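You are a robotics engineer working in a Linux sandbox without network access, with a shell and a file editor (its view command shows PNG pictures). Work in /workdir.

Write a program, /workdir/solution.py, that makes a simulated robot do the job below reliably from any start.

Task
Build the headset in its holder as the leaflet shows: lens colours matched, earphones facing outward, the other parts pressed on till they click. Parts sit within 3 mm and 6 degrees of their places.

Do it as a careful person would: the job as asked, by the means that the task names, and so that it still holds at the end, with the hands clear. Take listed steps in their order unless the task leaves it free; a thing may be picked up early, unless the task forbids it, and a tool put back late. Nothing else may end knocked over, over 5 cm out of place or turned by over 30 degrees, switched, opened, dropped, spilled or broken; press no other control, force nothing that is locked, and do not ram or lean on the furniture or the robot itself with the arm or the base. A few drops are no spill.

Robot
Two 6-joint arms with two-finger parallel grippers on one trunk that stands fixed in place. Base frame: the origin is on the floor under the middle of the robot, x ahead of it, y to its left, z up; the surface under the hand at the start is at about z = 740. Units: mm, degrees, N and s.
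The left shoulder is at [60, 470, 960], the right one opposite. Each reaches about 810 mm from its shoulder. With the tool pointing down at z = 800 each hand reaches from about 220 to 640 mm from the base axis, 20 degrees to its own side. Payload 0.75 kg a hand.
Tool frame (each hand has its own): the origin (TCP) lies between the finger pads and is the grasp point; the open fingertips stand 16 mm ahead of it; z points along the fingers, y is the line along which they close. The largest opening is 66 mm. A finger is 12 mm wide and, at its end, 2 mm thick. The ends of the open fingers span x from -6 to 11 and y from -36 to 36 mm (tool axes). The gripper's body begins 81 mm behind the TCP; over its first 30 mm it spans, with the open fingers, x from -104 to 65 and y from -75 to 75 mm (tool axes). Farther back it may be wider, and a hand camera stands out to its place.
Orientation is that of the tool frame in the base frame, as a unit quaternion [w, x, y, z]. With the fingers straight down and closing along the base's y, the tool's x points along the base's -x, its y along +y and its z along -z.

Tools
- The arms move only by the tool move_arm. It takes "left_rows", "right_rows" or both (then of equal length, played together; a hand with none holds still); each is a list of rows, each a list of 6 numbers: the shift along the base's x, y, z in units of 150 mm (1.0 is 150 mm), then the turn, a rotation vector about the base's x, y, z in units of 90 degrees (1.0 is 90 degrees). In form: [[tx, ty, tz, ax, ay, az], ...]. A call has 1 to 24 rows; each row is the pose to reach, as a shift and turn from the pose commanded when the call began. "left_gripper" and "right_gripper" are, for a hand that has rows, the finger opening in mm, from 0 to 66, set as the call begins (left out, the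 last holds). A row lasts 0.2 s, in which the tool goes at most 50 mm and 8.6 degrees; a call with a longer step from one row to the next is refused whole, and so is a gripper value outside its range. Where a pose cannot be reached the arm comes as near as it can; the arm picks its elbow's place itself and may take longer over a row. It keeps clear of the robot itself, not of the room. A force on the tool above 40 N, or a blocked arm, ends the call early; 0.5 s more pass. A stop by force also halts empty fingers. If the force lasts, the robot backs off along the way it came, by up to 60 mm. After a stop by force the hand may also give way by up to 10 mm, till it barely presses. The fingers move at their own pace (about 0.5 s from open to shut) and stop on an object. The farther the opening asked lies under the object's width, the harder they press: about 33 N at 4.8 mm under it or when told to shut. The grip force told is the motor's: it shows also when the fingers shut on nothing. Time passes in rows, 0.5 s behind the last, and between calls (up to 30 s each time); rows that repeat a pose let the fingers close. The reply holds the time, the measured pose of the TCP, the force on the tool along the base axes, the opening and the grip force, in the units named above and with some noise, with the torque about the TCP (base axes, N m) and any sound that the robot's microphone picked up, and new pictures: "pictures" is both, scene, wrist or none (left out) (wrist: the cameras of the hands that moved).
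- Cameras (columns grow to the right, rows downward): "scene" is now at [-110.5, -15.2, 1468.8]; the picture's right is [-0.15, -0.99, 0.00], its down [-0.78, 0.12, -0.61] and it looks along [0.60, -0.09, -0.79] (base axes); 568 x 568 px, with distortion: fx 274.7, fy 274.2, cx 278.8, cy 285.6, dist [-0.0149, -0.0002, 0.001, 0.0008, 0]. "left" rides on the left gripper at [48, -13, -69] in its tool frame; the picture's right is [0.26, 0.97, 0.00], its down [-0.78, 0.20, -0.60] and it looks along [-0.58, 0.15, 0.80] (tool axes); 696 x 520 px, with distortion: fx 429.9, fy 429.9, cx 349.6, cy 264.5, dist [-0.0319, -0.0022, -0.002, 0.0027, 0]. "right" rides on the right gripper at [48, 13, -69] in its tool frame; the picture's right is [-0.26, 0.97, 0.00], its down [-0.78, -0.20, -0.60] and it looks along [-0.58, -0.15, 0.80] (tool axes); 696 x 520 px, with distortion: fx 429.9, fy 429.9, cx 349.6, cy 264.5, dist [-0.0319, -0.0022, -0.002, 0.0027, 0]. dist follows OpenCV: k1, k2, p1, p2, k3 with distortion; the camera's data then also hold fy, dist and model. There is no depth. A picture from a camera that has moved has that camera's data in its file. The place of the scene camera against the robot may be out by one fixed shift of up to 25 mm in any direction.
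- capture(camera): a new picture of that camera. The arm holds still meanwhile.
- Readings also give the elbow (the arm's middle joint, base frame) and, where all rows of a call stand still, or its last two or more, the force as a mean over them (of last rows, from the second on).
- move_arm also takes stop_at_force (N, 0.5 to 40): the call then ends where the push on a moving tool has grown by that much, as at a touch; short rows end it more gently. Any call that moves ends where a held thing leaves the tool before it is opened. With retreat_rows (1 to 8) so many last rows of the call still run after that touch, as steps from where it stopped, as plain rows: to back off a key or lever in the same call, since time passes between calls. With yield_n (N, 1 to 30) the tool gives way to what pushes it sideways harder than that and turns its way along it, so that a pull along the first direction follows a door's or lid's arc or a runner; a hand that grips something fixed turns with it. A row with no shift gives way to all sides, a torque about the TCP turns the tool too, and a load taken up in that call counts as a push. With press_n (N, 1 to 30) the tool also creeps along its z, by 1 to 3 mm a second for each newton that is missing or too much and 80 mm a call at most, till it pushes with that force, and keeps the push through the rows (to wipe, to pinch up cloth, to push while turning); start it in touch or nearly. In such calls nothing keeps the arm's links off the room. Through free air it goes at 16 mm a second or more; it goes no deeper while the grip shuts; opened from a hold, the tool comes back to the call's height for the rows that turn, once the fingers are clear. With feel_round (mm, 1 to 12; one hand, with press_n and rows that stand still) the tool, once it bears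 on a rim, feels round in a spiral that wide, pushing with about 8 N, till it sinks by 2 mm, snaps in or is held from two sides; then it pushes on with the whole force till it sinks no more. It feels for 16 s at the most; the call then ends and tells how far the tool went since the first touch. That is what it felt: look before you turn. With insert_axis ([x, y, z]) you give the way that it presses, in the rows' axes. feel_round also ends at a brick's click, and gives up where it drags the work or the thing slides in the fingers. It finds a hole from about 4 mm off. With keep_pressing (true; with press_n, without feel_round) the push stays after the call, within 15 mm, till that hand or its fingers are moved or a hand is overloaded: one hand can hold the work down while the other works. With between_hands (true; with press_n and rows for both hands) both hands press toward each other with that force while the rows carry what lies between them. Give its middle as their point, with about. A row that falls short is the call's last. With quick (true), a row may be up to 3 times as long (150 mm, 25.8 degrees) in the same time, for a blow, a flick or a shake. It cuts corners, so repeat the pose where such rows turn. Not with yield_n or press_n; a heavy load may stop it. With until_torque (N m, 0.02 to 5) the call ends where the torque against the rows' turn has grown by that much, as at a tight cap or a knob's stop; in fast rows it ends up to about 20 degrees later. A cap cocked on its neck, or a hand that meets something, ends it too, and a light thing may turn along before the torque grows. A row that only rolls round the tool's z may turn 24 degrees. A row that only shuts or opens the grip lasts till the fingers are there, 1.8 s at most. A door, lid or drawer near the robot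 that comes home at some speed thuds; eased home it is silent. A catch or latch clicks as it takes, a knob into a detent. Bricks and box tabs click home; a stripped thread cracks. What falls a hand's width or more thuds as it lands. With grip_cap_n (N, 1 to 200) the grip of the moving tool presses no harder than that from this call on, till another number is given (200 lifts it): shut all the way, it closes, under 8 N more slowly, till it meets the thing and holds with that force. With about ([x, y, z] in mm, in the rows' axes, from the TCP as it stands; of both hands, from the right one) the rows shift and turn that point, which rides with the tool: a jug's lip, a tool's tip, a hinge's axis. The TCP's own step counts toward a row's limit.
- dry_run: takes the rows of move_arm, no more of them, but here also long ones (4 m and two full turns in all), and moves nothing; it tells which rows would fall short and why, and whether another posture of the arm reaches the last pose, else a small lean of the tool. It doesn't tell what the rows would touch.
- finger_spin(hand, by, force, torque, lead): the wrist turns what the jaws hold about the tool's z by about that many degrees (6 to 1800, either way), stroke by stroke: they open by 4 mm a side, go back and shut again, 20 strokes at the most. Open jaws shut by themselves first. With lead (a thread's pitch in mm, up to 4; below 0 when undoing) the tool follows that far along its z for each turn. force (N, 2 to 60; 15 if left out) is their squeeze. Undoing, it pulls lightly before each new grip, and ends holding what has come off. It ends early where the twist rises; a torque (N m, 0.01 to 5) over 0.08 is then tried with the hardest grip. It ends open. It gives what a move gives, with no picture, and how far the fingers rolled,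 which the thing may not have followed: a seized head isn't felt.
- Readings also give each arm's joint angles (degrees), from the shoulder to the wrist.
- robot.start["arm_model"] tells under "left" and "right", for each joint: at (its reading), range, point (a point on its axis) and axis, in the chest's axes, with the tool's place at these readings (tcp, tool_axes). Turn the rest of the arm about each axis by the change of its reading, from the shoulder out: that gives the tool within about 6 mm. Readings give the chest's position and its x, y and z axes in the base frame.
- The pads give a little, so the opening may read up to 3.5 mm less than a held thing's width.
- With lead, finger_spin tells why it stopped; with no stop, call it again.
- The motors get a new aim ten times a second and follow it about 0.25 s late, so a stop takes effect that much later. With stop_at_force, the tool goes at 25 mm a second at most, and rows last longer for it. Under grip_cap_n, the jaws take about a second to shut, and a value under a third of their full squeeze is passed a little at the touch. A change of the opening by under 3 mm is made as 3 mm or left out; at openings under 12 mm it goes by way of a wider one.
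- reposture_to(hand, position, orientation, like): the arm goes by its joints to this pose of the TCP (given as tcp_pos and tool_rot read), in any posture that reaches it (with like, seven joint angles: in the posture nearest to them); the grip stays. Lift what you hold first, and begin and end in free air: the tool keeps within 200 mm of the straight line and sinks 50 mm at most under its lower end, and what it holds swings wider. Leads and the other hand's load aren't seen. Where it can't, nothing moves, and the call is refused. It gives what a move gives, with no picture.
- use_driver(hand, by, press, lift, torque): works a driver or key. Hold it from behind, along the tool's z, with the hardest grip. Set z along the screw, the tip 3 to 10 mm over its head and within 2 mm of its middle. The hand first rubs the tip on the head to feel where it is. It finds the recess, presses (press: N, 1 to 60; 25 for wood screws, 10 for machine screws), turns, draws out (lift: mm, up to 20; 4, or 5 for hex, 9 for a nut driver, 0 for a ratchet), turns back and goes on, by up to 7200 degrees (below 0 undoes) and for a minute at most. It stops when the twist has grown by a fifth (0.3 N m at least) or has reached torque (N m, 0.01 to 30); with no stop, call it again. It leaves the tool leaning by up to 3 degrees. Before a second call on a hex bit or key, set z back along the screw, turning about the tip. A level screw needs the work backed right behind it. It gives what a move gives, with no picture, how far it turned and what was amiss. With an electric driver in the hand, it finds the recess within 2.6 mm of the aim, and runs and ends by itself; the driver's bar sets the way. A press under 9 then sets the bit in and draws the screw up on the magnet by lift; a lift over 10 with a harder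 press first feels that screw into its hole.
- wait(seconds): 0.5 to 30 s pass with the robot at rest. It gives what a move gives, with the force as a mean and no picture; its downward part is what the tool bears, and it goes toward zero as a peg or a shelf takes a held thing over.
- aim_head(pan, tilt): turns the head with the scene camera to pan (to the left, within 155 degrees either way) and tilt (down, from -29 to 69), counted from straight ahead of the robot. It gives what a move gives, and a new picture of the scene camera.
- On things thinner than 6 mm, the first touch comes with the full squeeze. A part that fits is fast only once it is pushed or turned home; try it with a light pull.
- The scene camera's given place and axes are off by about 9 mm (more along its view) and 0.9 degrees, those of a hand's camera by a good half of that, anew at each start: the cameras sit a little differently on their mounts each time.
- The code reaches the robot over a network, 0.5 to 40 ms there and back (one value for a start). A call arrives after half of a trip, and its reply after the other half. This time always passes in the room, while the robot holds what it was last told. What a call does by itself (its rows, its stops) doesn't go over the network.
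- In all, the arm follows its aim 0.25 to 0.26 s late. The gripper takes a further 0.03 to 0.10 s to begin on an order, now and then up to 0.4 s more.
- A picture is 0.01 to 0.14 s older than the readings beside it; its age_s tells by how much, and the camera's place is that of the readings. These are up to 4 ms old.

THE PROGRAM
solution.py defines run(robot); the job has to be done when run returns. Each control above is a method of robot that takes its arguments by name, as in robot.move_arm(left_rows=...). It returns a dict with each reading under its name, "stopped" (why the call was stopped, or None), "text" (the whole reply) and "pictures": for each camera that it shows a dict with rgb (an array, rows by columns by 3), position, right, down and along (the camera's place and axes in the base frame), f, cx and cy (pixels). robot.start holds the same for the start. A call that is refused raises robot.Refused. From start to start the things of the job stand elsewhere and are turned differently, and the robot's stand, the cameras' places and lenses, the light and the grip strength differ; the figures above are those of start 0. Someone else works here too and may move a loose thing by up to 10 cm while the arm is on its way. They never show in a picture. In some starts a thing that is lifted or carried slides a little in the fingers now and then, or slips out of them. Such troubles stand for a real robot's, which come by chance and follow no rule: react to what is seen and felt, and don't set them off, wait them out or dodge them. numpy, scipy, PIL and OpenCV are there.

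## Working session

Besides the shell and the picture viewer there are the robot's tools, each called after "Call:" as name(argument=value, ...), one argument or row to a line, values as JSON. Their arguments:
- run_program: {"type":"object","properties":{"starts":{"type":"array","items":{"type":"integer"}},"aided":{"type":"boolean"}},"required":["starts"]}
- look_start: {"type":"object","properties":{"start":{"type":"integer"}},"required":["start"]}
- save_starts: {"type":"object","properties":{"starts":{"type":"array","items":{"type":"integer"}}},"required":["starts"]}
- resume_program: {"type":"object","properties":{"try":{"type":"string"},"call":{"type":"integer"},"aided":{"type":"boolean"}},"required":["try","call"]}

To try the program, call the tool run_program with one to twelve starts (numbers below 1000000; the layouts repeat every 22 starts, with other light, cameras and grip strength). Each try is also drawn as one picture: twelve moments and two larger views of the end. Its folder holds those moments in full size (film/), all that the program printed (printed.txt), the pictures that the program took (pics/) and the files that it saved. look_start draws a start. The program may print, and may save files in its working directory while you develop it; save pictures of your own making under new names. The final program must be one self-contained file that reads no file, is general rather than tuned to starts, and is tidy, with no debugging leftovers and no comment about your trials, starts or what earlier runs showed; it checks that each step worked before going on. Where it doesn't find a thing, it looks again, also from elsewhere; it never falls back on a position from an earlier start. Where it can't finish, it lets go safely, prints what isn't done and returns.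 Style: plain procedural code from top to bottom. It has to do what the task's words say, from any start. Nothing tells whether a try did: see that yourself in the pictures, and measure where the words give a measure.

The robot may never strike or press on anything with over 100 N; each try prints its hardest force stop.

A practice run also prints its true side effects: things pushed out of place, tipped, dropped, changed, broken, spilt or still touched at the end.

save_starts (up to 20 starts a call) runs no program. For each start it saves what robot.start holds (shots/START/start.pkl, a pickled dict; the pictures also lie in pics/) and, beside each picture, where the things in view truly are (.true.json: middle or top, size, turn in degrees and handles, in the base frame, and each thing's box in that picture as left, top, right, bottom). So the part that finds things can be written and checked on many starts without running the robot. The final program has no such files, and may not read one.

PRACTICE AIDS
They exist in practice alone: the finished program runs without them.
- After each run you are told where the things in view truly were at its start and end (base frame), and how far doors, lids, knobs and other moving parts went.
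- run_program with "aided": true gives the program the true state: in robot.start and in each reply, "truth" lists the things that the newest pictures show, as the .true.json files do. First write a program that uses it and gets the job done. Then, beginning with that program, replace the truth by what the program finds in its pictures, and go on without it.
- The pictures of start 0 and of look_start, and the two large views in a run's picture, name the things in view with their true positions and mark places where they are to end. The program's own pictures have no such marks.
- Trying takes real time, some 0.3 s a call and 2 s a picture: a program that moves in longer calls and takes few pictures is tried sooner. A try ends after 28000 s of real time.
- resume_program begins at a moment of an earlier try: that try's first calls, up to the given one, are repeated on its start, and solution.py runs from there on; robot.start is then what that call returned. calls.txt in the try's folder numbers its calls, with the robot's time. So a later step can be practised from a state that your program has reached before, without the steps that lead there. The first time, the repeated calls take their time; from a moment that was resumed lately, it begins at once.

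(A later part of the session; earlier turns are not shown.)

```bash
cd /workdir && ls && wc -l src/*.py && cat src/1core.py src/3arm.py
```

```text
RUNS
an1.py
an10.py
an2.py
an3.py
an4.py
an5.py
an6.py
an7.py
an8.py
an9.py
arm1.pkl
arm_data.py
arm_fit.py
arm_fit2.py
ba.py
body.pkl
build.py
clicks.py
core.py
crop.py
dbg.py
dbg2.py
dev.py
dv.py
e1.py
e2.py
e3.py
e4.py
e5.py
e6.py
e7.py
ed.py
finger.pkl
fit_body.py
fit_finger.py
fit_parts.py
hyst.py
lay.py
lib.py
lib0.py
mont.py
odd.py
ov.py
p1.py
p2.py
p3.py
parts.pkl
pics
plot.py
pm.py
refit.py
rf_c2.py
rf_cushion.py
runs
shots
solution.py
src
src_v1
src_v2
src_v3
src_v4
start0
stiff.py
summ.py
t_aim.py
t_catch.py
t_col.py
t_d2.py
t_det.py
t_dial.py
t_drift.py
t_dry.py
t_edge.py
t_f2.py
t_f3.py
t_feat.py
t_find.py
t_hand.py
t_hard.py
t_hard2.py
t_keep.py
t_leaf.py
t_miss.py
t_n8.py
t_n9.py
t_nose.py
t_obs.py
t_plan.py
t_poke.py
t_press.py
t_rake.py
t_rake2.py
t_risk.py
t_spot.py
t_spot2.py
t_strap.py
t_sum.py
t_surv.py
t_twin.py
t_yaw.py
v
  268 src/1core.py
  150 src/2models.py
   68 src/3arm.py
  240 src/4belief.py
  182 src/5find.py
  233 src/6plan.py
  164 src/7move.py
  103 src/80survey.py
   90 src/81take.py
  197 src/90fit.py
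   67 src/91rake.py
  105 src/92run.py
 1867 total
import contextlib
import copy
import functools
import itertools

import cv2
import numpy as np
from scipy.spatial import ConvexHull, cKDTree
from scipy.spatial.transform import Rotation

# ---------------------------------------------------------------- poses


def pose(p=(0, 0, 0), rot=None):
    T = np.eye(4)
    T[:3, 3] = p
    if rot is not None:
        T[:3, :3] = rot
    return T


def turn(axis, degrees):
    """A pose that only turns about x, y or z."""
    i, j = {"x": (1, 2), "y": (2, 0), "z": (0, 1)}[axis]
    c, s = np.cos(np.radians(degrees)), np.sin(np.radians(degrees))
    T = np.eye(4)
    T[i, i], T[i, j], T[j, i], T[j, j] = c, -s, s, c
    return T


def inv(T):
    return pose(-T[:3, :3].T @ T[:3, 3], T[:3, :3].T)


def apply(T, points):
    return np.asarray(points, float) @ T[:3, :3].T + T[:3, 3]


def nudged(T, d):
    """T shifted by d[:3] (mm) and turned about its own origin by the rotation vector d[3:] (degrees)."""
    return pose(T[:3, 3] + d[:3], cv2.Rodrigues(np.radians(np.asarray(d[3:], float)))[0] @ T[:3, :3])


def between(A, B):
    """The nudge that takes pose A to pose B."""
    return np.r_[B[:3, 3] - A[:3, 3], Rotation.from_matrix(B[:3, :3] @ A[:3, :3].T).as_rotvec(degrees=True)]


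def norm(v):
    return np.linalg.norm(v, axis=-1)


def first(entry):
    return entry[0]


# ---------------------------------------------------------------- solid models


def box(x0, x1, y0, y1, z0, z1):
    return np.array([(x, y, z) for x in (x0, x1) for y in (y0, y1) for z in (z0, z1)], float)


def slab(half_x, half_y, z0, z1, x=0.0, y=0.0):
    return box(x - half_x, x + half_x, y - half_y, y + half_y, z0, z1)


def drum(*levels, y=0.0, sides=32):
    """Points of a round solid, from (radius, z) levels."""
    a = np.arange(sides) * 2 * np.pi / sides
    return np.array([(r * np.cos(t), y + r * np.sin(t), z) for r, z in levels for t in a])


def rounded(half_x, half_y, radius, *levels):
    """Points of a slab with round corners, from (inset, z) levels."""
    return np.array([(sx * (half_x - radius + (radius - inset) * np.cos(t)), sy * (half_y - radius + (radius - inset) * np.sin(t)), z)
                     for inset, z in levels for sx in (-1, 1) for sy in (-1, 1) for t in np.radians([0, 22.5, 45, 67.5, 90])])


def hull(points):
    """Planes (outward normal, offset) and edges (two ends, two face normals) of a convex body."""
    h = ConvexHull(points)
    normal = h.equations[:, :3]
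    edges = [(*points[np.delete(h.simplices[i], k)], normal[i], normal[j])
             for i in range(len(normal)) for k, j in enumerate(h.neighbors[i]) if j > i and normal[i] @ normal[j] < 0.9999]
    distinct = np.unique(h.equations.round(3) + 0.0, axis=0, return_index=True)[1]
    return h.equations[distinct], np.array(edges)


def shape(*solids):
    """A model made of (colour, points) or (colour, points, points of a hole through it) convex solids."""
    made, edges = [], []
    for colour, points, *hole in solids:
        planes, own = hull(points)
        edges.append(own)
        made.append({"colour": np.array(colour, float), "points": points, "planes": planes, "hole": None})
        if hole:
            walls, own = hull(hole[0])
            made[-1]["hole"] = walls[norm(walls[:, None] - planes).min(1) > 0.01]
            edges.append(own)
    return {"solids": made, "edges": np.concatenate(edges), "points": np.vstack([s["points"] for s in made])}


# ---------------------------------------------------------------- pictures


def prepare(picture):
    """A picture freed of distortion, in brightness and two colour-difference channels."""
    K = np.array([[picture["f"], 0, picture["cx"]], [0, picture["fy"], picture["cy"]], [0, 0, 1]])
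    height, width = picture["rgb"].shape[:2]
    maps = cv2.initUndistortRectifyMap(K, np.array(picture["dist"], float), None, K, (width, height), cv2.CV_32FC1)
    rgb = cv2.remap(picture["rgb"].astype(np.float32), *maps, cv2.INTER_LINEAR, borderMode=cv2.BORDER_REPLICATE)
    told = pose(picture["position"], Rotation.from_matrix(np.c_[picture["right"], picture["down"], picture["along"]]).as_matrix())
    return {"rgb": rgb, "ycc": cv2.GaussianBlur(rgb @ CHANNELS.T, (0, 0), 0.7), "f": K[[0, 1], [0, 1]], "c": K[:2, 2],
            "size": np.array([width, height]), "told": told}


CHANNELS = np.array([[0.33, 0.34, 0.33], [0.8, 0, -0.8], [-0.6, 1.2, -0.6]], np.float32)
WOOD = np.array([185.0, 155.0, 95.0])


def project(view, points):
    return points[..., :2] / np.maximum(points[..., 2:], 1e-3) * view["f"] + view["c"]


def rays(view, pixels):
    return np.concatenate([(pixels - view["c"]) / view["f"], np.ones(pixels.shape[:-1] + (1,))], -1)


def sample(image, pixels):
    """An image's values at rows of pixels."""
    if not pixels.size:
        return np.zeros(pixels.shape[:2] + image.shape[2:], np.float32)
    return cv2.remap(image, pixels.astype(np.float32), None, cv2.INTER_LINEAR, borderMode=cv2.BORDER_REPLICATE)


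def crossing(planes, origin, directions):
    """Depths at which rays enter and leave a convex body, and the faces there."""
    along = directions @ planes[:, :3].T
    depth = -(planes[:, :3] @ origin + planes[:, 3]) / np.where(np.abs(along) < 1e-9, 1e-9, along)
    entering, leaving = np.where(along <= -1e-9, depth, -np.inf), np.where(along > -1e-9, depth, np.inf)
    return entering.max(1), leaving.min(1), entering.argmax(1), leaving.argmin(1)


def cast(view, scene, up, pixels):
    """Depth, index in the scene and expected colour at some pixels; the scene lists (model, pose in the camera)."""
    directions = rays(view, pixels)
    depth, owner, colour = np.full(len(pixels), 1e4), np.full(len(pixels), -1), np.tile(WOOD, (len(pixels), 1))
    for index, (model, T) in enumerate(scene):
        origin, own_up = inv(T)[:3, 3], up @ T[:3, :3]
        near = covered(view, apply(T, model["points"]), pixels, np.arange(len(pixels)))
        for solid in model["solids"] if len(near) else ():
            at = covered(view, apply(T, solid["points"]), pixels, near)
            if not len(at):
                continue
            d = directions[at] @ T[:3, :3]
            enter, leave, face, _ = crossing(solid["planes"], origin, d)
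            light = 0.72 + 0.28 * (solid["planes"][face, :3] @ own_up)
            if solid["hole"] is not None:
                hole_in, hole_out, _, face = crossing(solid["hole"], origin, d)
                hollow = (hole_in <= enter) & (enter < hole_out)
                enter = np.where(hollow, hole_out, enter)
                light = np.where(hollow, 0.55 - 0.2 * (solid["hole"][face, :3] @ own_up), light)
            hit = (enter < leave) & (enter > 1) & (enter < depth[at])
            depth[at[hit]], owner[at[hit]], colour[at[hit]] = enter[hit], index, light[hit, None] * solid["colour"]
    return depth, owner, colour


def covered(view, points, pixels, among):
    """Those of the pixels that lie in the box round the picture of some points."""
    if points[:, 2].max() < 1:
        return among[:0]
    if points[:, 2].min() < 1:
        return among
    corners, p = project(view, points), pixels[among]
    low, high = corners.min(0), corners.max(0)
    return among[(p[:, 0] >= low[0]) & (p[:, 0] <= high[0]) & (p[:, 1] >= low[1]) & (p[:, 1] <= high[1])]


def outline(view, scene, up, wanted, spacing=7.0):
    """Points on the visible edges of the wanted scene members, each with the colour steps expected across it."""
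    found = []
    for index in wanted:
        model, T = scene[index]
        a, b, n1, n2 = model["edges"].transpose(1, 0, 2)
        sight = a - inv(T)[:3, 3]
        shown = ((n1 * n2).sum(1) < 0.75) | ((n1 * sight).sum(1) * (n2 * sight).sum(1) < 0)
        a, b = a[shown], b[shown]
        distance = np.maximum(np.minimum(apply(T, a)[:, 2], apply(T, b)[:, 2]), 50)
        ends = np.cumsum(norm(b - a) * view["f"][0] / distance / spacing)
        marks = np.arange(0.5, ends[-1])
        edge = np.searchsorted(ends, marks)
        starts = np.r_[0, ends[:-1]]
        points = a[edge] + (b - a)[edge] * ((marks - starts[edge]) / (ends - starts)[edge])[:, None]
        seen = apply(T, points)
        pixels = project(view, seen)
        step = project(view, seen + ((b - a) / norm(b - a)[:, None])[edge] @ T[:3, :3].T * 0.1) - pixels
        good = (seen[:, 2] > 15) & (pixels > 8).all(1) & (pixels < view["size"] - 9).all(1) & (norm(step) * seen[:, 2] > 0.03 * view["f"][0])
        normal = step[:, ::-1] * [1, -1] / (norm(step)[:, None] + 1e-9)
        found.append(np.c_[np.full(len(points), index), points, pixels, normal, seen[:, 2]][good])
    found = np.vstack(found)
    found = found[cast(view, scene, up, found[:, 4:6])[0] > found[:, 8] - 0.7]
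    across = found[:, None, 4:6] + found[:, None, 6:8] * np.arange(-4.5, 5)[:, None]
    depth, owner, colour = cast(view, scene, up, across.reshape(-1, 2))
    behind = sample(view["ycc"], found[:, None, 4:6] + found[:, None, 6:8] * np.repeat([-7, 7], 5)[:, None])
    colour = np.where(owner.reshape(-1, 10, 1) < 0, behind, colour.reshape(-1, 10, 3) @ CHANNELS.T)
    steps = np.diff(colour, axis=1)
    hidden = ((owner.reshape(-1, 10) != found[:, :1]) & (depth.reshape(-1, 10) < found[:, 8:] - 3)).any(1)
    keep = (norm(steps[:, 4]) > 7) & (norm(steps[:, 4]) > 0.3 * norm(steps).max(1)) & ~hidden
    found, steps, colour = found[keep], steps[keep], colour[keep]
    # Between two colours of like brightness, the light decides which is the darker: there brightness counts for little.
    gain = np.ones((len(found), 3))
    gain[:, 0] = np.clip(np.maximum(np.abs(np.log(colour[:, 5, 0] / colour[:, 4, 0])) / 0.8, 1.5 - norm(steps[:, 4, 1:]) / 30), 0.25, 1)
    blur = np.exp(-0.5 * ((np.arange(9)[:, None] - np.arange(9)) / 1.15) ** 2) / 2.88
    return {"owner": found[:, 0].astype(int), "points": found[:, 1:4], "pixels": found[:, 4:6], "normal": found[:, 6:8], "gain": gain,
            "steps": np.einsum("jk,nkc->njc", blur, steps) * PROFILE[:, None] * gain[:, None]}


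PROFILE = np.exp(-0.5 * (np.arange(-4, 5) / 3.0) ** 2)


def edge_matches(view, edges, reach):
    """For each outline point the three best shifts along its normal (pixels), and how alike the picture is there."""
    tangent = edges["normal"][:, ::-1] * [1, -1]
    line = edges["pixels"][:, None] + edges["normal"][:, None] * np.arange(-reach - 5.5, reach + 6)[:, None]
    colour = sum(sample(view["ycc"], line + tangent[:, None] * k) for k in (-2, 0, 2)) / 3 * edges["gain"][:, None]
    windows = np.lib.stride_tricks.sliding_window_view(np.diff(colour, axis=1), 9, axis=1) * PROFILE
    expected = np.sqrt((edges["steps"] ** 2).sum((1, 2)))[:, None]
    response = np.einsum("nsck,nkc->ns", windows, edges["steps"]) / expected
    alike = response / np.sqrt((windows ** 2).sum((2, 3)) + (0.2 * expected) ** 2 + 2)
    left, middle, right = response[:, :-2], response[:, 1:-1], response[:, 2:]
    peak = np.where((middle > left) & (middle >= right), np.maximum(alike[:, 1:-1], 0), 0)
    shift = np.arange(-reach, reach + 1) + np.clip(0.5 * (right - left) / np.maximum(2 * middle - left - right, 1e-6), -1, 1)
    best = np.argsort(-peak, axis=1)[:, :3]
    return np.take_along_axis(shift, best, 1), np.take_along_axis(peak, best, 1)


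def pull(shifts, alike, predicted, spread):
    """The shift that each point asks for, given the predicted one, and the trust in it."""
    weight = alike ** 3 * np.exp(-0.5 * ((shifts - predicted[:, None]) / spread) ** 2)
    total = weight.sum(1)
    return (weight * shifts).sum(1) / (total + 1e-9), total / (total + 0.12)


def pixel_slopes(view, T, points, normal):
    """Change of each point's place along its normal (pixels) with a nudge of its model's pose in the camera."""
    seen = apply(T, points)
    g = normal * view["f"] / seen[:, 2:]
    g = np.c_[g, -(g * seen[:, :2]).sum(1) / seen[:, 2]]
    return np.c_[g, np.radians(np.cross(seen - T[:3, 3], g))]


def best_shift(view, edges, reach, stride=2):
    """The shift of a whole outline (pixels) at which the picture is most like it, and how alike."""
    if stride not in view:
        smooth = cv2.GaussianBlur(view["ycc"], (0, 0), 0.8 * stride)[::stride, ::stride]
        slope = np.concatenate([np.gradient(smooth, axis=1), np.gradient(smooth, axis=0)], 2)
        view[stride] = slope / np.sqrt((slope ** 2).sum(2, keepdims=True) + 6.0 ** 2)
    n = int(reach / stride)
    step = edges["steps"][:, 2:7].sum(1)
    step /= np.sqrt((step ** 2).sum(1, keepdims=True) + 12.0 ** 2)
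    wanted = np.c_[step * edges["normal"][:, :1], step * edges["normal"][:, 1:]].astype(np.float32)
    corner = np.round(edges["pixels"] / stride).astype(int)
    low, high = corner.min(0), corner.max(0) + 1
    field = np.pad(view[stride], ((n, n + 1), (n, n + 1), (0, 0)))[low[1]:high[1] + 2 * n, low[0]:high[0] + 2 * n]
    score = sum(field[y:y + 2 * n + 1, x:x + 2 * n + 1] @ w for (x, y), w in zip(corner - low, wanted)) / norm(wanted).sum()
    y, x = np.unravel_index(score.argmax(), score.shape)
    return np.array([x - n, y - n], float) * stride, score[y, x]
# ---------------------------------------------------------------- the arms

HANDS = ("left", "right")
SHOULDER = {"left": np.array([60, 470, 960.0]), "right": np.array([60, -470, 960.0])}
MIRROR = {"left": np.array([-1, 1, 1, -1, 1, -1]), "right": np.ones(6)}
UPPER_ARM, FOREARM, HAND_LENGTH, ELBOW_BEND = 305.94, 300.0, 199.7, 11.31


def links(hand, q):
    """The frames of the six joints and of the tool, counted from the shoulder."""
    q = q * MIRROR[hand]
    steps = [turn("z", q[0]), turn("y", q[1] + ELBOW_BEND), pose(UPPER_ARM * Z) @ turn("y", q[2] - ELBOW_BEND),
             pose(FOREARM * Z) @ turn("z", q[3]), turn("y", q[4]), turn("z", q[5]), pose(HAND_LENGTH * Z)]
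    return np.array(list(itertools.accumulate(steps, np.matmul)))


def read_pose(hand, q):
    """The pose that the robot tells for these joint angles."""
    return pose(SHOULDER[hand]) @ links(hand, q)[6]


def joint_slopes(hand, q, point=None):
    """The nudge of the tool, or of a point that rides with it, for one degree at each joint."""
    frames = links(hand, q)
    axes = frames[range(6), :3, [2, 1, 1, 2, 1, 2]] * MIRROR[hand][:, None]
    lever = (frames[6, :3, 3] if point is None else point) - frames[:6, :3, 3]
    return np.c_[np.radians(np.cross(axes, lever)), axes].T


def angles_for(hand, T):
    """Joint angles for one or many tool poses counted from the shoulder; out of reach, the elbow is straight."""
    wrist = T[..., :3, 3] - HAND_LENGTH * T[..., :3, 2]
    d = np.clip(norm(wrist), 50, UPPER_ARM + FOREARM - 0.1)
    swing, slope = np.arctan2(wrist[..., 1], wrist[..., 0]), np.arctan2(norm(wrist[..., :2]), wrist[..., 2])
    upper = slope - np.arccos((UPPER_ARM ** 2 + d ** 2 - FOREARM ** 2) / (2 * UPPER_ARM * d))
    fore = slope + np.arccos((FOREARM ** 2 + d ** 2 - UPPER_ARM ** 2) / (2 * FOREARM * d))
    c, s, cf, sf = np.cos(swing), np.sin(swing), np.cos(fore), np.sin(fore)
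    W = np.stack([c * cf, s * cf, -sf, -s, c, 0 * c, c * sf, s * sf, cf], -1).reshape(c.shape + (3, 3)) @ T[..., :3, :3]
    q = np.stack([swing, upper, fore - upper, np.arctan2(W[..., 1, 2], W[..., 0, 2]), np.arccos(np.clip(W[..., 2, 2], -1, 1)),
                  np.arctan2(W[..., 2, 1], -W[..., 2, 0])], -1)
    return (np.degrees(q) + [0, -ELBOW_BEND, ELBOW_BEND, 0, 0, 0]) * MIRROR[hand]


def sag(hand, q):
    """Degrees by which the arm's own weight pulls each joint off its command."""
    frames = links(hand, q)
    weights = [(2, 7.85, 0.7 * frames[2, :3, 3]), (3, 7.36, apply(frames[2], 0.55 * FOREARM * Z)),
               (5, 1.18, apply(frames[5], 45 * Z)), (6, 7.06, apply(frames[5], [-8, 0, 95]))]
    torque = sum(-np.degrees(joint_slopes(hand, q, point)[2]) * newtons / 1000 * (np.arange(6) < carried_by)
                 for carried_by, newtons, point in weights)
    return torque * [0, 0.135, 0.135, 0.9, 0.5, 0]


def resting_aim(hand, q):
    """The commanded pose with which an arm rests at these joint angles, as at the start and after a stop."""
    return read_pose(hand, q - sag(hand, q))


def told_pose(reply, hand):
    return pose(reply[f"{hand}_tcp_pos"], Rotation.from_quat(np.roll(reply[f"{hand}_tool_rot"], -1)).as_matrix())


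def told_angles(reply, hand):
    """The joint angles, sharpened with the more finely told pose of the tool."""
    q = np.delete(reply[f"{hand}_joint angles"], 2)
    scale = np.array([0.08] * 3 + [0.04] * 3)
    slopes = np.vstack([joint_slopes(hand, q) / scale[:, None], np.eye(6) / 0.04])
    return q + np.linalg.lstsq(slopes, np.r_[between(read_pose(hand, q), told_pose(reply, hand)) / scale, np.zeros(6)], rcond=None)[0]
```

```bash
cd /workdir && cat src/4belief.py src/5find.py
```

```text
# ---------------------------------------------------------------- what is believed: one Kalman filter over all poses

FRAMES = [hand + kind for hand in HANDS for kind in (" base", "", " camera")] + ["scene camera", *MODELS]
SLOT = {name: slice(6 * i, 6 * i + 6) for i, name in enumerate(FRAMES + [hand + " joints" for hand in HANDS])}
STATES = 6 * len(SLOT)
DRIFT = np.array([0.5] * 3 + [0.1] * 3)
BELIEF = {}
ARM = {}


def believe(name, parent, T, spread):
    """Starts a frame anew: its pose in its parent, and the doubt about it (mm and degrees)."""
    BELIEF["parent"][name], BELIEF["pose"][name] = parent, T
    BELIEF["cov"][SLOT[name]] = BELIEF["cov"][:, SLOT[name]] = 0
    doubt(name, spread)


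def doubt(name, spread, pivot=None):
    """Adds doubt about a frame: shifts along its parent's axes, and turns about its origin or a pivot."""
    slopes = np.diag(np.array(spread, float))
    if pivot is not None:
        slopes = carried(slopes, pose(pivot), BELIEF["pose"][name])
    BELIEF["cov"][SLOT[name], SLOT[name]] += slopes @ slopes.T


def forget(name):
    BELIEF["parent"].pop(name, None)


def known():
    return [name for name in MODELS if name in BELIEF["parent"]]


def loose_parts():
    return [name for name in known() if name in PARTS and BELIEF["parent"][name] is None]


def carried(slopes, source, target):
    """Slopes of a frame's nudge, turned into those of another frame that rides with it."""
    return np.vstack([slopes[:3] + np.radians(np.cross(slopes[3:].T, target[:3, 3] - source[:3, 3])).T, slopes[3:]])


def turned(T, slopes):
    return np.vstack([T[:3, :3] @ slopes[:3], T[:3, :3] @ slopes[3:]])


def frame(name):
    """A frame's pose in the room, and the slopes of its nudge with the filter's states."""
    if name is None:
        return np.eye(4), np.zeros((6, STATES))
    above, slopes = frame(BELIEF["parent"][name])
    if name in HANDS:
        q, base = ARM[name]["q"] + BELIEF["joints"][name], above
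        above = base @ links(name, q)[6]
        slopes = carried(slopes, base, above)
        slopes[:, SLOT[name + " joints"]] = turned(base, joint_slopes(name, q))
    T = above @ BELIEF["pose"][name]
    slopes = carried(slopes, above, T)
    slopes[:, SLOT[name]] = turned(above, np.eye(6))
    return T, slopes


def where(name):
    return frame(name)[0]


def relative(name, other):
    """The pose of one frame in another, and its slopes."""
    (T, slopes), (O, others) = frame(name), frame(other)
    return inv(O) @ T, turned(inv(O), slopes - carried(others, O, T))


def attach(name, parent, spread):
    """Lets a thing ride with another frame from now on."""
    change = np.eye(STATES)
    BELIEF["pose"][name], change[SLOT[name]] = relative(name, parent)
    BELIEF["parent"][name], BELIEF["cov"] = parent, change @ BELIEF["cov"] @ change.T
    doubt(name, spread)


def moved_by(hand, travel):
    """What the arm's model leaves unexplained changes slowly along the hand's way."""
    kept, slot = np.exp(-travel / 300), SLOT[hand]
    BELIEF["pose"][hand] = nudged(np.eye(4), kept * between(np.eye(4), BELIEF["pose"][hand]))
    BELIEF["cov"][slot] *= kept
    BELIEF["cov"][:, slot] *= kept
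    doubt(hand, DRIFT * np.sqrt(1.02 - kept ** 2))


def shift_belief(start, step):
    BELIEF["pose"] = {name: nudged(T, step[SLOT[name]]) for name, T in start["pose"].items()}
    BELIEF["joints"] = {hand: q + step[SLOT[hand + " joints"]] for hand, q in start["joints"].items()}


def weigh(cov, slopes, weight, misses):
    """The filter's step and new covariance after some measurements."""
    cov = np.linalg.solve(np.eye(STATES) + cov @ (slopes.T * weight) @ slopes, cov)
    return cov @ (slopes.T @ (weight * misses)), (cov + cov.T) / 2


def constrain(name, other, wanted, spread):
    """Takes in that a frame has a certain pose in another, within some spread."""
    T, slopes = relative(name, other)
    step, BELIEF["cov"] = weigh(BELIEF["cov"], slopes, 1 / np.square(spread, dtype=float), between(T, wanted))
    shift_belief(BELIEF, step)


def begin_belief(start):
    BELIEF.update(parent={}, pose={}, joints={}, cov=np.zeros((STATES, STATES)))
    for hand in HANDS:
        q = told_angles(start, hand)
        ARM[hand] = {"q": q, "width": start[f"{hand}_gripper_width"], "aim": resting_aim(hand, q), "bias": np.zeros(6)}
        BELIEF["joints"][hand] = np.zeros(6)
        doubt(hand + " joints", [1, 1, 1, 2, 2, 2])
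        believe(hand + " base", None, pose(SHOULDER[hand]), [4, 4, 4, 0.3, 0.3, 0.3])
        believe(hand, hand + " base", np.eye(4), DRIFT)
        believe(hand + " camera", hand, inv(told_pose(start, hand)) @ prepare(start["pictures"][hand])["told"], [5, 5, 5, 0.5, 0.5, 0.5])


def tool_at(hand, q):
    """Where the tool truly is when the joints read so."""
    return BELIEF["pose"][hand + " base"] @ links(hand, q + BELIEF["joints"][hand])[6] @ BELIEF["pose"][hand]


def reading_for(hand, T):
    """What the joints read when the tool truly has this pose."""
    return angles_for(hand, inv(BELIEF["pose"][hand + " base"]) @ T @ inv(BELIEF["pose"][hand])) - BELIEF["joints"][hand]


# ---------------------------------------------------------------- measuring in pictures


@functools.lru_cache(maxsize=64)
def fingers_model(width):
    return shape(*[(FINGER_BLACK, points * [1, side, 1] + side * width / 2 * Y) for side in (1, -1) for points in FINGER])


def arm_solids(hand):
    """The fingers, the palm and the forearm, each with its pose."""
    forearm = where(hand + " base") @ links(hand, ARM[hand]["q"] + BELIEF["joints"][hand])[3]
    return [(fingers_model(round(ARM[hand]["width"], 1)), where(hand)), (PALM, where(hand)), (FOREARM_MODEL, forearm)]


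def scene_of(camera):
    """Names of all that may show in a camera's picture, and their models with poses in the camera."""
    to_camera = inv(where(camera))
    members = [("table", TABLE_TOP, pose(where("body")[:3, 3] if known() else 0))] + [(name, MODELS[name], where(name)) for name in known()]
    for hand in HANDS:
        members += [(hand, *solid) for solid in arm_solids(hand)[:1 if camera == hand + " camera" else 3]]
    return [m[0] for m in members], [(model, to_camera @ T) for _, model, T in members], to_camera[:3, 2]


def outline_slopes(view, camera, names):
    """The outline points of the named things, and the slopes of their places with the filter's states."""
    members, scene, up = scene_of(camera)
    edges = outline(view, scene, up, [members.index(name) for name in names])
    slopes, owned = np.zeros((len(edges["owner"]), STATES)), {}
    for name in names:
        owned[name] = own = edges["owner"] == members.index(name)
        T, moves = relative(name, camera)
        slopes[own] = pixel_slopes(view, T, edges["points"][own], edges["normal"][own]) @ moves
    return edges, slopes, owned


def unsure(slopes, cov):
    """How many pixels an outline may be off."""
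    return np.sqrt(((slopes @ cov) * slopes).sum() / max(len(slopes), 1))


def best_draw(view, edges, slopes, cov):
    """The shifts of an outline's points for the best of many poses drawn from the belief."""
    spread = unsure(slopes, cov)
    shifts, alike = edge_matches(view, edges, int(min(3.5 * spread, 80)))
    values, vectors = np.linalg.eigh(slopes @ cov @ slopes.T)
    draws = np.random.default_rng(0).normal(size=(3000, 6))
    predicted = 1.2 * draws * np.sqrt(np.abs(values[-6:])) @ vectors[:, -6:].T
    score = (alike ** 3 * np.exp(-0.5 * ((shifts - predicted[..., None]) / (1 + spread / 6)) ** 2)).max(2).mean(1)
    return predicted[np.argmax(score - 0.002 * (draws ** 2).sum(1))]


def without_swell(rows, weight, edges, owned):
    """Measurements of outlines, less what it would explain if a small part were drawn a little too wide or narrow all round."""
    for own in (own for name, own in owned.items() if own.any() and name in SMALL):
        outward = np.sign(((edges["pixels"][own] - edges["pixels"][own].mean(0)) * edges["normal"][own]).sum(1))
        total = weight[own].sum() + 1e-9
        rows[own] -= (1 - (1 + 0.7 ** 2 * total) ** -0.5) * np.outer(outward, outward * weight[own] @ rows[own] / total)
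    return rows


def fit_picture(view, camera, names):
    """Pulls the belief onto the edges in a picture; tells for each thing in view which share of its outline fits."""
    start, step, rough = dict(BELIEF), np.zeros(STATES), BELIEF["cov"]
    edges, slopes, owned = outline_slopes(view, camera, names)
    names = sorted((name for name in names if owned[name].sum() >= 12), key=lambda name: -owned[name].sum())
    if not names:
        return {}
    for name, sliding in itertools.product(names, (True, False)):
        own = owned[name]
        spread, mine = unsure(slopes[own], rough), {key: value[own] for key, value in edges.items()}
        if spread < 4 or own.sum() < 12 or sliding and name in HANDS:
            continue
        if sliding:
            asked = mine["normal"] @ best_shift(view, mine, min(4 * spread, 90), 2 + (spread > 12))[0]
        else:
            asked = best_draw(view, mine, slopes[own], rough)
        change, rough = weigh(rough, slopes[own], np.full(own.sum(), (0.15 if sliding else 0.4) / own.sum()), asked)
        step += change
        shift_belief(start, step)
        edges, slopes, owned = outline_slopes(view, camera, names)
    widest = max(unsure(slopes[own], rough) for own in owned.values())
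    for reach in (20, 12, 6, 3)[int(widest < 3) + int(widest < 1):]:
        if len(slopes) < 12:
            return dict.fromkeys(names, 0.0)
        shifts, alike = edge_matches(view, edges, reach)
        drawn = slopes @ step
        share = sum(own / (1 + own.sum() / 60) for own in owned.values())
        for spread in np.maximum(reach / np.array([2, 3, 4]), 1):
            asked, trust = pull(shifts, alike, slopes @ step - drawn, spread)
            weight = trust * share / (0.3 + 0.4 * spread) ** 2
            rows = without_swell(np.c_[slopes, asked + drawn], weight, edges, owned)
            step, BELIEF["cov"] = weigh(start["cov"], rows[:, :-1], weight, rows[:, -1])
        shift_belief(start, step)
        if reach > 3:
            edges, slopes, owned = outline_slopes(view, camera, names)
    return {name: float(trust[own].sum() / max(own.sum(), 12)) for name, own in owned.items()}


def observe(view, camera, names):
    """Takes in a picture, leaving out the things that don't fit it; tells how well each thing in view fits."""
    before, failed = copy.deepcopy(BELIEF), {}
    while True:
        fits = fit_picture(view, camera, [name for name in names if name not in failed]) if len(failed) < len(names) else {}
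        bad = {name: fit for name, fit in fits.items() if fit < min(FITS, min(fits.values()) + 0.1)}
        if not bad:
            return {**fits, **failed}
        failed.update(bad)
        BELIEF.update(copy.deepcopy(before))


FITS = 0.42
# ---------------------------------------------------------------- finding things on the table

REGION = (200.0, 860.0, -620.0, 520.0)
MISTAKEN = {name: [] for name in PARTS}


def colour_features(rgb):
    """How dark, light, blue and orange some colours are; all four are zero for the wood of the table."""
    total = rgb.sum(-1) + 20
    warm, red = (rgb[..., 0] - rgb[..., 2]) / total, (rgb[..., 0] - rgb[..., 1]) / total
    blue, orange = np.clip((-warm - 0.05) / 0.1, 0, 1), np.clip((red - 0.14) / 0.08, 0, 1)
    plain = np.clip(np.maximum((0.12 - warm) / 0.06, (200 - total) / 60), 0, 1) * (1 - blue) * (1 - orange)
    shade = np.pi / 2 * np.clip(np.log(total / 130) / np.log(480 / 130), 0, 1)
    return np.stack([plain * np.cos(shade), plain * np.sin(shade), blue, orange], -1).astype(np.float32)


def survey_picture(view, camera):
    """Adds to a view its colour features, with the light taken out by the table's colour, and what is already explained."""
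    rgb = cv2.GaussianBlur(view["rgb"], (0, 0), 0.6)
    total = rgb.sum(-1) + 20
    wood = rgb[((rgb[..., 0] - rgb[..., 2]) / total > 0.07) & ((rgb[..., 0] - rgb[..., 1]) / total < 0.11) & (total > 170)]
    view["features"] = colour_features(rgb * WOOD / (np.median(wood, axis=0) if len(wood) > 2000 else WOOD))
    _, scene, up = scene_of(camera)
    grid = np.stack(np.meshgrid(*(np.arange(0, n, 4.0) for n in view["size"])), -1)
    taken = (cast(view, scene[1:], up, grid.reshape(-1, 2))[1] >= 0).reshape(grid.shape[:2]).astype(np.uint8)
    view["free"] = 1.0 - cv2.dilate(cv2.resize(taken, tuple(view["size"]), interpolation=cv2.INTER_NEAREST), np.ones((7, 7))).astype(np.float32)
    view["features"] *= view["free"][..., None]
    view["small"] = {}


def from_above(view, C, image, height, cell):
    """An image laid out on a level plane over the region of the work, and the places of its cells."""
    x, y = np.meshgrid(np.arange(*REGION[:2], cell), np.arange(*REGION[2:], cell), indexing="ij")
    places = np.stack([x, y, np.full(x.shape, height)], -1)
    pixels = project(view, apply(inv(C), places)).astype(np.float32)
    return cv2.remap(image, np.clip(pixels, -9, 9999), None, cv2.INTER_LINEAR), places


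def likely_places(view, C, model, height):
    """The few places where the picture shows a patch of about the model's size and colour."""
    radius = np.sort(np.ptp(model["points"], axis=0))[1:].mean() / 2
    look = sum(colour_features(0.85 * s["colour"]) * np.sort(np.ptp(s["points"], axis=0))[1:].prod() for s in model["solids"])
    image, places = from_above(view, C, view["features"] @ (look / norm(look)).astype(np.float32), height, max(2.0, radius / 10))
    sigma = 0.7 * min(radius / 2, 10)
    patch = cv2.GaussianBlur(image, (0, 0), sigma) - 0.8 * cv2.GaussianBlur(image, (0, 0), 2 * sigma)
    peaks = (patch == cv2.dilate(patch, np.ones((9, 9)))) & (patch > 0.06)
    if "body" in known():
        corners = TABLE_TOP["points"] + where("body")[:3, 3]
        peaks &= ((places > corners.min(0) - 4) & (places < corners.max(0) + 4))[..., :2].all(-1)
    return places[peaks][np.argsort(-patch[peaks])[:8]]


def overlap(view, C, model, T, reach):
    """Slides a model's silhouette about in the picture; gives its best likeness (0 to 1) and its pose there."""
    in_camera = inv(C) @ T
    corners = project(view, apply(in_camera, model["points"]))
    stride = max(1, int(np.ptp(corners, axis=0).max() / 30))
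    low, high = (corners.min(0) / stride).astype(int) - 4, (corners.max(0) / stride).astype(int) + 5
    if (high < 0).any() or (low * stride > view["size"]).any() or stride > 30:
        return 0.0, T
    grid = (np.stack(np.meshgrid(np.arange(low[0], high[0]), np.arange(low[1], high[1])), -1) + 0.5) * stride - 0.5
    _, owner, colour = cast(view, [(model, in_camera)], C[2, :3], grid.reshape(-1, 2))
    drawn = cv2.GaussianBlur(colour_features(colour).reshape(*grid.shape[:2], 4), (0, 0), 0.6)
    window = cv2.dilate((owner >= 0).reshape(grid.shape[:2]).astype(np.float32), np.ones((7, 7)))
    if stride not in view["small"]:
        small = cv2.blur(view["features"], (stride, stride))[stride // 2::stride, stride // 2::stride]
        view["small"][stride] = np.pad(small, ((80, 80), (80, 80), (0, 0)))
    n = int(np.clip(reach * view["f"][0] / in_camera[2, 3] / stride, 2, 30))
    field = view["small"][stride][low[1] - n + 80:high[1] + n + 80, low[0] - n + 80:high[0] + n + 80]
    score = 2 * cv2.matchTemplate(field, drawn, cv2.TM_CCORR) / (cv2.matchTemplate((field ** 2).sum(2), window, cv2.TM_CCORR) + (drawn ** 2).sum() + 1)
    y, x = np.unravel_index(score.argmax(), score.shape)
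    centre = apply(T, model["points"]).mean(0)
    ray = C[:3, :3] @ rays(view, project(view, apply(inv(C), centre)) + np.array([x - n, y - n]) * stride)
    return float(score[y, x]), pose(C[:3, 3] + ray * (centre[2] - C[2, 3]) / ray[2] - centre) @ T


def guesses(view, C, name, ways_up, place):
    """The few likeliest poses of a thing that lies on the table about some place, each with its likeness to the picture."""
    model, found = MODELS[name], []
    for rest in ways_up:
        centre, size = middle(name, rest), np.ptp(apply(rest, model["points"]), axis=0).max()
        tried = [overlap(view, C, model, pose([*place[:2], TABLE]) @ turn("z", yaw) @ pose(-centre * [1, 1, 0]) @ rest, 0.45 * size)
                 for yaw in ([0] if alike_all_round(name, rest) else range(0, 360, 15))]
        for k, (score, T) in enumerate(tried):
            if score > 0.3 and score >= max(tried[k - 1][0], tried[(k + 1) % len(tried)][0]):
                found.append(max((overlap(view, C, model, nudged(T, np.r_[0, 0, 0, 0, 0, yaw]), 0.15 * size)
                                  for yaw in ([0] if alike_all_round(name, rest) else (-5, 0, 5))), key=first))
    return sorted(found, key=first, reverse=True)[:3 + len(ways_up)]


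def alike_all_round(name, T):
    return name in PARTS and PARTS[name]["round"] and abs(T[2, 2]) > 0.95


def rests(name):
    return [rest for rest, _ in PARTS[name]["rests"]]


def middle(name, T):
    points = MODELS[name]["points"]
    return apply(T, (points.min(0) + points.max(0)) / 2)


def lay(name, camera, T):
    """Believes that a thing lies on the table, about where a camera shows it; close by another thing, it may lean on that."""
    leaning = name in SMALL and clearance(placed(T, MODELS[name]["points"] @ np.eye(3, 4)), obstacles(name), 0) < 3
    believe(name, camera, inv(where(camera)) @ T, [0] * 6)
    attach(name, None, [4, 4, 0, 0, 0, 0 if alike_all_round(name, T) else 5])
    doubt(name, [0, 0, 4, 9, 9, 0])
    constrain(name, None, T, [1e3, 1e3, 1.5, 9, 9, 1e3] if leaning else [1e3, 1e3, 0.2, 0.3, 0.3, 1e3])


def colour_shows(view, camera, name):
    """Whether the picture has blue or orange where a lens part should have it."""
    T = relative(name, camera)[0]
    corners = project(view, apply(T, MODELS[name]["points"]))
    pixels = np.stack(np.meshgrid(*np.linspace(corners.min(0), corners.max(0), 50).T), -1).reshape(-1, 2)
    colour = cast(view, [(MODELS[name], T)], where(camera)[2, :3], pixels)[2]
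    drawn = colour_features(colour)[:, 2:] * (colour.max(1, keepdims=True) > 60)
    return (drawn * sample(view["features"], pixels[None])[0, :, 2:]).sum() > 0.25 * drawn.sum() + 15


def identify(view, camera, name, ways_up):
    """Tries guesses at a thing's pose against the picture's edges; gives the best score and pose for each likely place."""
    C, before, found = where(camera), copy.deepcopy(BELIEF), []
    places = likely_places(view, C, MODELS[name], TABLE + middle(name, ways_up[0])[2])
    by_place = sorted(filter(None, (guesses(view, C, name, ways_up, place) for place in places)), key=lambda some: -some[0][0])
    for some in by_place[:4]:
        best = (0.0, some[0][1])
        for T in (T for score, T in some if score > max(0.4, some[0][0] - 0.1, by_place[0][0][0] - 0.25)):
            lay(name, camera, T)
            fit = fit_picture(view, camera, [name]).get(name, 0.0)
            if fit > FITS and ("lens" not in name or colour_shows(view, camera, name)):
                best = max(best, (overlap(view, where(camera), MODELS[name], where(name), 0)[0] * np.sqrt(fit), where(name)), key=first)
            BELIEF.update(copy.deepcopy(before))
        found.append(best)
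    return found


def spot_parts(view, camera, names, any_way_up=False):
    """Adds to the belief those of the named parts that a picture shows clearly enough.
    Small ones have to show more clearly, and so has any part at a place where it was wrongly seen before."""
    survey_picture(view, camera)
    found = [(score, T, name) for name in names if name not in known()
             for score, T in identify(view, camera, name, rests(name)[:None if any_way_up else 1])]
    taken = []
    for score, T, name in sorted(found, key=first, reverse=True):
        enough = (0.68 - 0.08 * any_way_up if name in SMALL else 0.42) + 0.05 * sum(norm(middle(name, T) - place) < 20 for place in MISTAKEN[name])
        if score > enough and name not in known() and all(norm(middle(name, T) - place) > 25 for place in taken):
            lay(name, camera, T)
            fit_picture(view, camera, [name])
            taken.append(middle(name, T))


def lies_turned_round(view, camera, name):
    """Whether a loose part fits a picture better when turned round; if so, that is believed from now on."""
    before, T, tried = copy.deepcopy(BELIEF), where(name), []
    centre = pose(middle(name, T))
    for yaw in (0, 180):
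        lay(name, camera, centre @ turn("z", yaw) @ inv(centre) @ T)
        tried.append((fit_picture(view, camera, [name]).get(name, 0), copy.deepcopy(BELIEF)))
        BELIEF.update(copy.deepcopy(before))
    if tried[1][0] > 1.07 * tried[0][0]:
        BELIEF.update(tried[1][1])
    return tried[1][0] > 1.07 * tried[0][0]


def find_leaflet(view, camera):
    """The leaflet leans somewhere behind the body: a light sheet with bare table before and beside its foot."""
    along, up = np.linspace(-200, 200, 15), np.array([8, 25, 45, 70])
    inside = [(0, y, 8) for y in along] + [(0, y, z) for y in (-203, 203) for z in up]
    outside = [(0, y, -10) for y in along] + [(0, y, z) for y in (-220, 220) for z in up]
    marks = apply(LEAFLET_LEAN, inside + outside)
    light = np.where(view["free"] > 0, view["features"][..., 1], 0.5).astype(np.float32)
    feet = np.stack(np.meshgrid(np.arange(70, 380, 5), np.arange(-260, 260, 8), [0]), -1).reshape(-1, 1, 3)
    best = (0.0, None)
    for yaw in range(-30, 31, 2):
        seen = sample(light, project(view, apply(relative("body", camera)[0], feet + apply(turn("z", yaw), marks))))
        score = seen[:, :len(inside)].mean(1) - seen[:, len(inside):].mean(1)
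        best = max(best, (score.max(), pose(feet[score.argmax(), 0]) @ turn("z", yaw)), key=first)
    if best[0] > 0.25:
        believe("leaflet", "body", best[1], [0] * 6)
```

```bash
cd /workdir && cat src/80survey.py src/81take.py
```

```text
# ---------------------------------------------------------------- getting to know the place


def find_body(robot):
    """Finds the body, its holder, the strap arms in their stand and the leaflet in a picture from the head."""
    camera = "scene camera"
    for pan, tilt in ((0, 45), (-15, 38), (15, 52)):
        view = prepare(take_in(robot.aim_head(pan=pan, tilt=tilt))["pictures"]["scene"])
        believe(camera, None, view["told"], [15, 15, 15, 1, 1, 1])
        survey_picture(view, camera)
        score, T = max(identify(view, camera, "body", [np.eye(4)]), key=first, default=(0, None))
        if score > 0.4:
            lay("body", camera, T)
            believe("holder", "body", np.eye(4), [0.7, 0.7, 0.3, 0.2, 0.2, 0.4])
            for name, x in SLOTS.items():
                believe(name, "holder", pose([x, -178, 4]), [0.3, 0.3, 0.2, 1, 1.5, 1.5])
            observe(view, camera, ["body", "holder"])
            find_leaflet(view, camera)
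            return
    raise Trouble("the headset's body isn't to be seen")


def calibrate(robot, hand):
    """Learns how a hand's camera sits from pictures of the fingers, and the arm's errors from pictures of the body."""
    side, seen, used = 1 - 2 * HANDS.index(hand), 0, []
    for x, y in ((330, 150), (380, 250), (300, 60)):
        if seen < 3 and turn_to(robot, hand, [x, where("body")[1, 3] + side * y, TABLE], 330, 10):
            for width in (20, 44, 66):
                grip(robot, hand, width)
                seen += observe(snap(robot, hand), hand + " camera", [hand]).get(hand, 0) > 0.5
    for distance, slant in ((330, 30), (230, 20), (230, 50)):
        if turn_to(robot, hand, where("body")[:3, 3] + 40 * Z, distance, slant, used):
            spot_parts(look(robot, hand)[0], hand + " camera", PARTS)
            used.append(where(hand + " camera")[:3, 2])


def sweep(robot, hand, names, slant, any_way_up=False):
    """Looks over a hand's side of the table for the parts that are missing."""
    side = 1 - 2 * HANDS.index(hand)
    for x, y in ((340, 90), (340, 320), (600, 320), (620, 90)):
        if not set(names) <= set(known()) and turn_to(robot, hand, [x, where("body")[1, 3] - 60 + side * y, TABLE], 340, slant):
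            spot_parts(look(robot, hand)[0], hand + " camera", names, any_way_up)


def survey(robot):
    for hand in HANDS:
        raised = ARM[hand]["q"] - [0, 12, 0, 0, 0, 0]
        play(robot, hand, steps_along(hand, [commanded(hand), raised, PARKED]))
    find_body(robot)
    for hand in HANDS:
        calibrate(robot, hand)
        sweep(robot, hand, PARTS, 25)
        park(robot, hand)
    for name in PARTS:
        with contextlib.suppress(Trouble):
            if name not in known():
                find_again(robot, name)
    BARE["planes"] = ConvexHull([where(name)[:2, 3] for name in known() if name != "leaflet"]).equations


def look_round(robot, name, place):
    """Looks at a place from several sides until a part has shown clearly from near by; tells whether it has."""
    for hand in sorted(HANDS, key=lambda hand: norm(place - SHOULDER[hand])):
        used = []
        park(robot, other(hand))
        for count, slant in enumerate((15, 40, 25, 35, 15)):
            near = count > 0 and name in known()
            place = middle(name, where(name)) if name in known() else place
            if count > 2 and not near or not turn_to(robot, hand, place, 200 if near else 280, slant, used[-2:]):
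                continue
            used.append(where(hand + " camera")[:3, 2])
            loose = name in loose_parts()
            if name in known():
                doubt(name, [3, 3, 0, 0, 0, 4 * (not alike_all_round(name, where(name)))] if loose else [1.5] * 3 + [2] * 3)
            view, fits = look(robot, hand)
            if near and fits.get(name, 0) > (0.5 if loose else FITS):
                return True
            if loose and fits.get(name, 1) < 0.5:
                forget(name)
            if name not in known():
                spot_parts(view, hand + " camera", [name], True)
    return False


def find_again(robot, name):
    """Looks for a part where it is believed to be, then round there, and then all over the table."""
    place = middle(name, where(name)) if name in known() else apply(where("body"), [120, 0, 10])
    if BELIEF["parent"].get(name) in HANDS:
        place[2] = TABLE
        forget(name)
    if look_round(robot, name, place):
        return
    for slant, hand in itertools.product((15, 45, 30), HANDS):
        forget(name)
        park(robot, other(hand))
        sweep(robot, hand, [name], slant, True)
        if name in known():
            place = middle(name, where(name))
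            if look_round(robot, name, place):
                return
            MISTAKEN[name].append(place)
    forget(name)
    raise Trouble(f"the {name} isn't to be seen")
# ---------------------------------------------------------------- taking and leaving parts

SLIP = np.array([0.6, 0.2, 0.6, 0.7, 2.0, 0.7])


def check_grip(robot, name, hand):
    """Looks how a held part sits in the fingers, allowing for a slip; tells how well it fits the picture."""
    if ARM[hand]["width"] < 2:
        raise Trouble(f"the {name} has slipped out of the fingers")
    if name == "face cushion":
        squash = np.diag([1, min(1, (ARM[hand]["width"] + 1) / 12), 1, 1])
        MODELS[name] = cushion_model(inv(BELIEF["pose"][name]) @ squash @ BELIEF["pose"][name])
    view, before, tried = snap(robot, hand), copy.deepcopy(BELIEF), []
    for slip in (0.5, 4):
        BELIEF.update(copy.deepcopy(before))
        doubt(name, slip * SLIP, PAD)
        tried.append((observe(view, hand + " camera", in_sight()).get(name, 0), copy.deepcopy(BELIEF)))
        if tried[0][0] > 0.55:
            break
    fit, belief = tried[-1] if tried[-1][0] > max(1.3 * tried[0][0], FITS) else tried[0]
    BELIEF.update(belief)
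    return fit


def take(robot, name, hand, index):
    """Takes a part in one of its grasps and lifts it."""
    grasp, width = PARTS[name]["grasps"][index], PARTS[name]["widths"][index]
    lift = max(40, PARTS[name]["depth"] + 15) if BELIEF["parent"][name] else 40
    TRIED.append((name, hand, index))
    park(robot, other(hand))
    travel(robot, hand, nearest_reading(hand, backed_off(where(name) @ grasp, HOVER)), min(width + OPEN_TO_TAKE, 66))
    doubt(name, [1, 1, 0, 0, 0, 0])
    view, fits = look(robot, hand)
    if fits.get(name, 0) < 0.35:
        raise Trouble(f"the {name} isn't where it was")
    if name in loose_parts() and not alike_all_round(name, where(name)) and lies_turned_round(view, hand + " camera", name):
        raise Trouble(f"the {name} lies the other way round")
    glide(robot, hand, backed_off(where(name) @ grasp, 22))
    look(robot, hand)
    glide(robot, hand, backed_off(where(name) @ grasp, 7))
    settle(robot, hand, where(name) @ grasp, 1.0)
    grip(robot, hand, 0)
    if abs(ARM[hand]["width"] - width + 1.5) > 3.5:
        raise Trouble(f"the fingers missed the {name}")
    off = between(pose(PAD), relative(name, hand)[0] @ grasp @ pose(PAD)) * [1, 0, 1, 0, 1, 0]
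    believe(name, hand, nudged(pose(PAD), off) @ inv(grasp @ pose(PAD)), [0] * 6)
    doubt(name, 1.5 * SLIP, PAD)
    glide(robot, hand, pose(lift * Z) @ where(hand), free=False)
    if check_grip(robot, name, hand) < 0.35:
        raise Trouble(f"the {name} doesn't sit right in the fingers")


def tool_for(name, parent, T, height=0.0):
    """The pose of the hand that holds a part, for the part to be some way above a pose in some frame."""
    return where(parent) @ pose(height * Z) @ T @ inv(BELIEF["pose"][name])


def let_go(robot, name, hand, parent):
    """Opens the fingers and draws the hand back."""
    grip(robot, hand, min(ARM[hand]["width"] + OPEN_TO_LEAVE + 2, 66))
    attach(name, parent, [0.7, 0.7, 0.7, 1.5, 1.5, 1.5])
    MODELS[name] = PARTS[name]["model"]
    glide(robot, hand, backed_off(where(hand), HOVER), free=False)


def set_down(robot, name, hand, T):
    """Sets a held part on the table."""
    travel(robot, hand, nearest_reading(hand, tool_for(name, None, T, 35)))
    check_grip(robot, name, hand)
    settle(robot, hand, tool_for(name, None, T, 5), 1.5, 2)
    glide(robot, hand, tool_for(name, None, T, -1), 3, free=False)
    let_go(robot, name, hand, None)
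    lay(name, hand + " camera", pose([*where(name)[:2, 3] - T[:2, 3], 0]) @ T)
    if look(robot, hand)[1].get(name, 0) < FITS:
        find_again(robot, name)


def get_rid_of(robot, name, hand):
    """Sets a held part on the bare table in a way that the grip allows: at rest if it can, else as it hangs."""
    solids, best = obstacles(name), (np.inf, None)
    for rest, risk in PARTS[name]["rests"] + [(standing(MODELS[name], where(name)), np.inf)]:
        poses, crowded = free_poses(name, rest, solids)
        if len(poses):
            tools = poses @ inv(BELIEF["pose"][name])
            gaps = clearance(arm_points(hand, tools, hand_points(ARM[hand]["width"] + OPEN_TO_LEAVE)), solids, TABLE - 3)
            cost = min(risk, 10) + crowded + strain(hand, tools) + strain(hand, pose(35 * Z) @ tools) + np.where(gaps > 1.5, 1 - tools[:, 2, 2] ** 2, np.inf)
            best = min(best, (cost.min(), poses[cost.argmin()]), key=first)
    if best[1] is None:
        raise Trouble(f"there is no place to leave the {name}")
    set_down(robot, name, hand, best[1])
```

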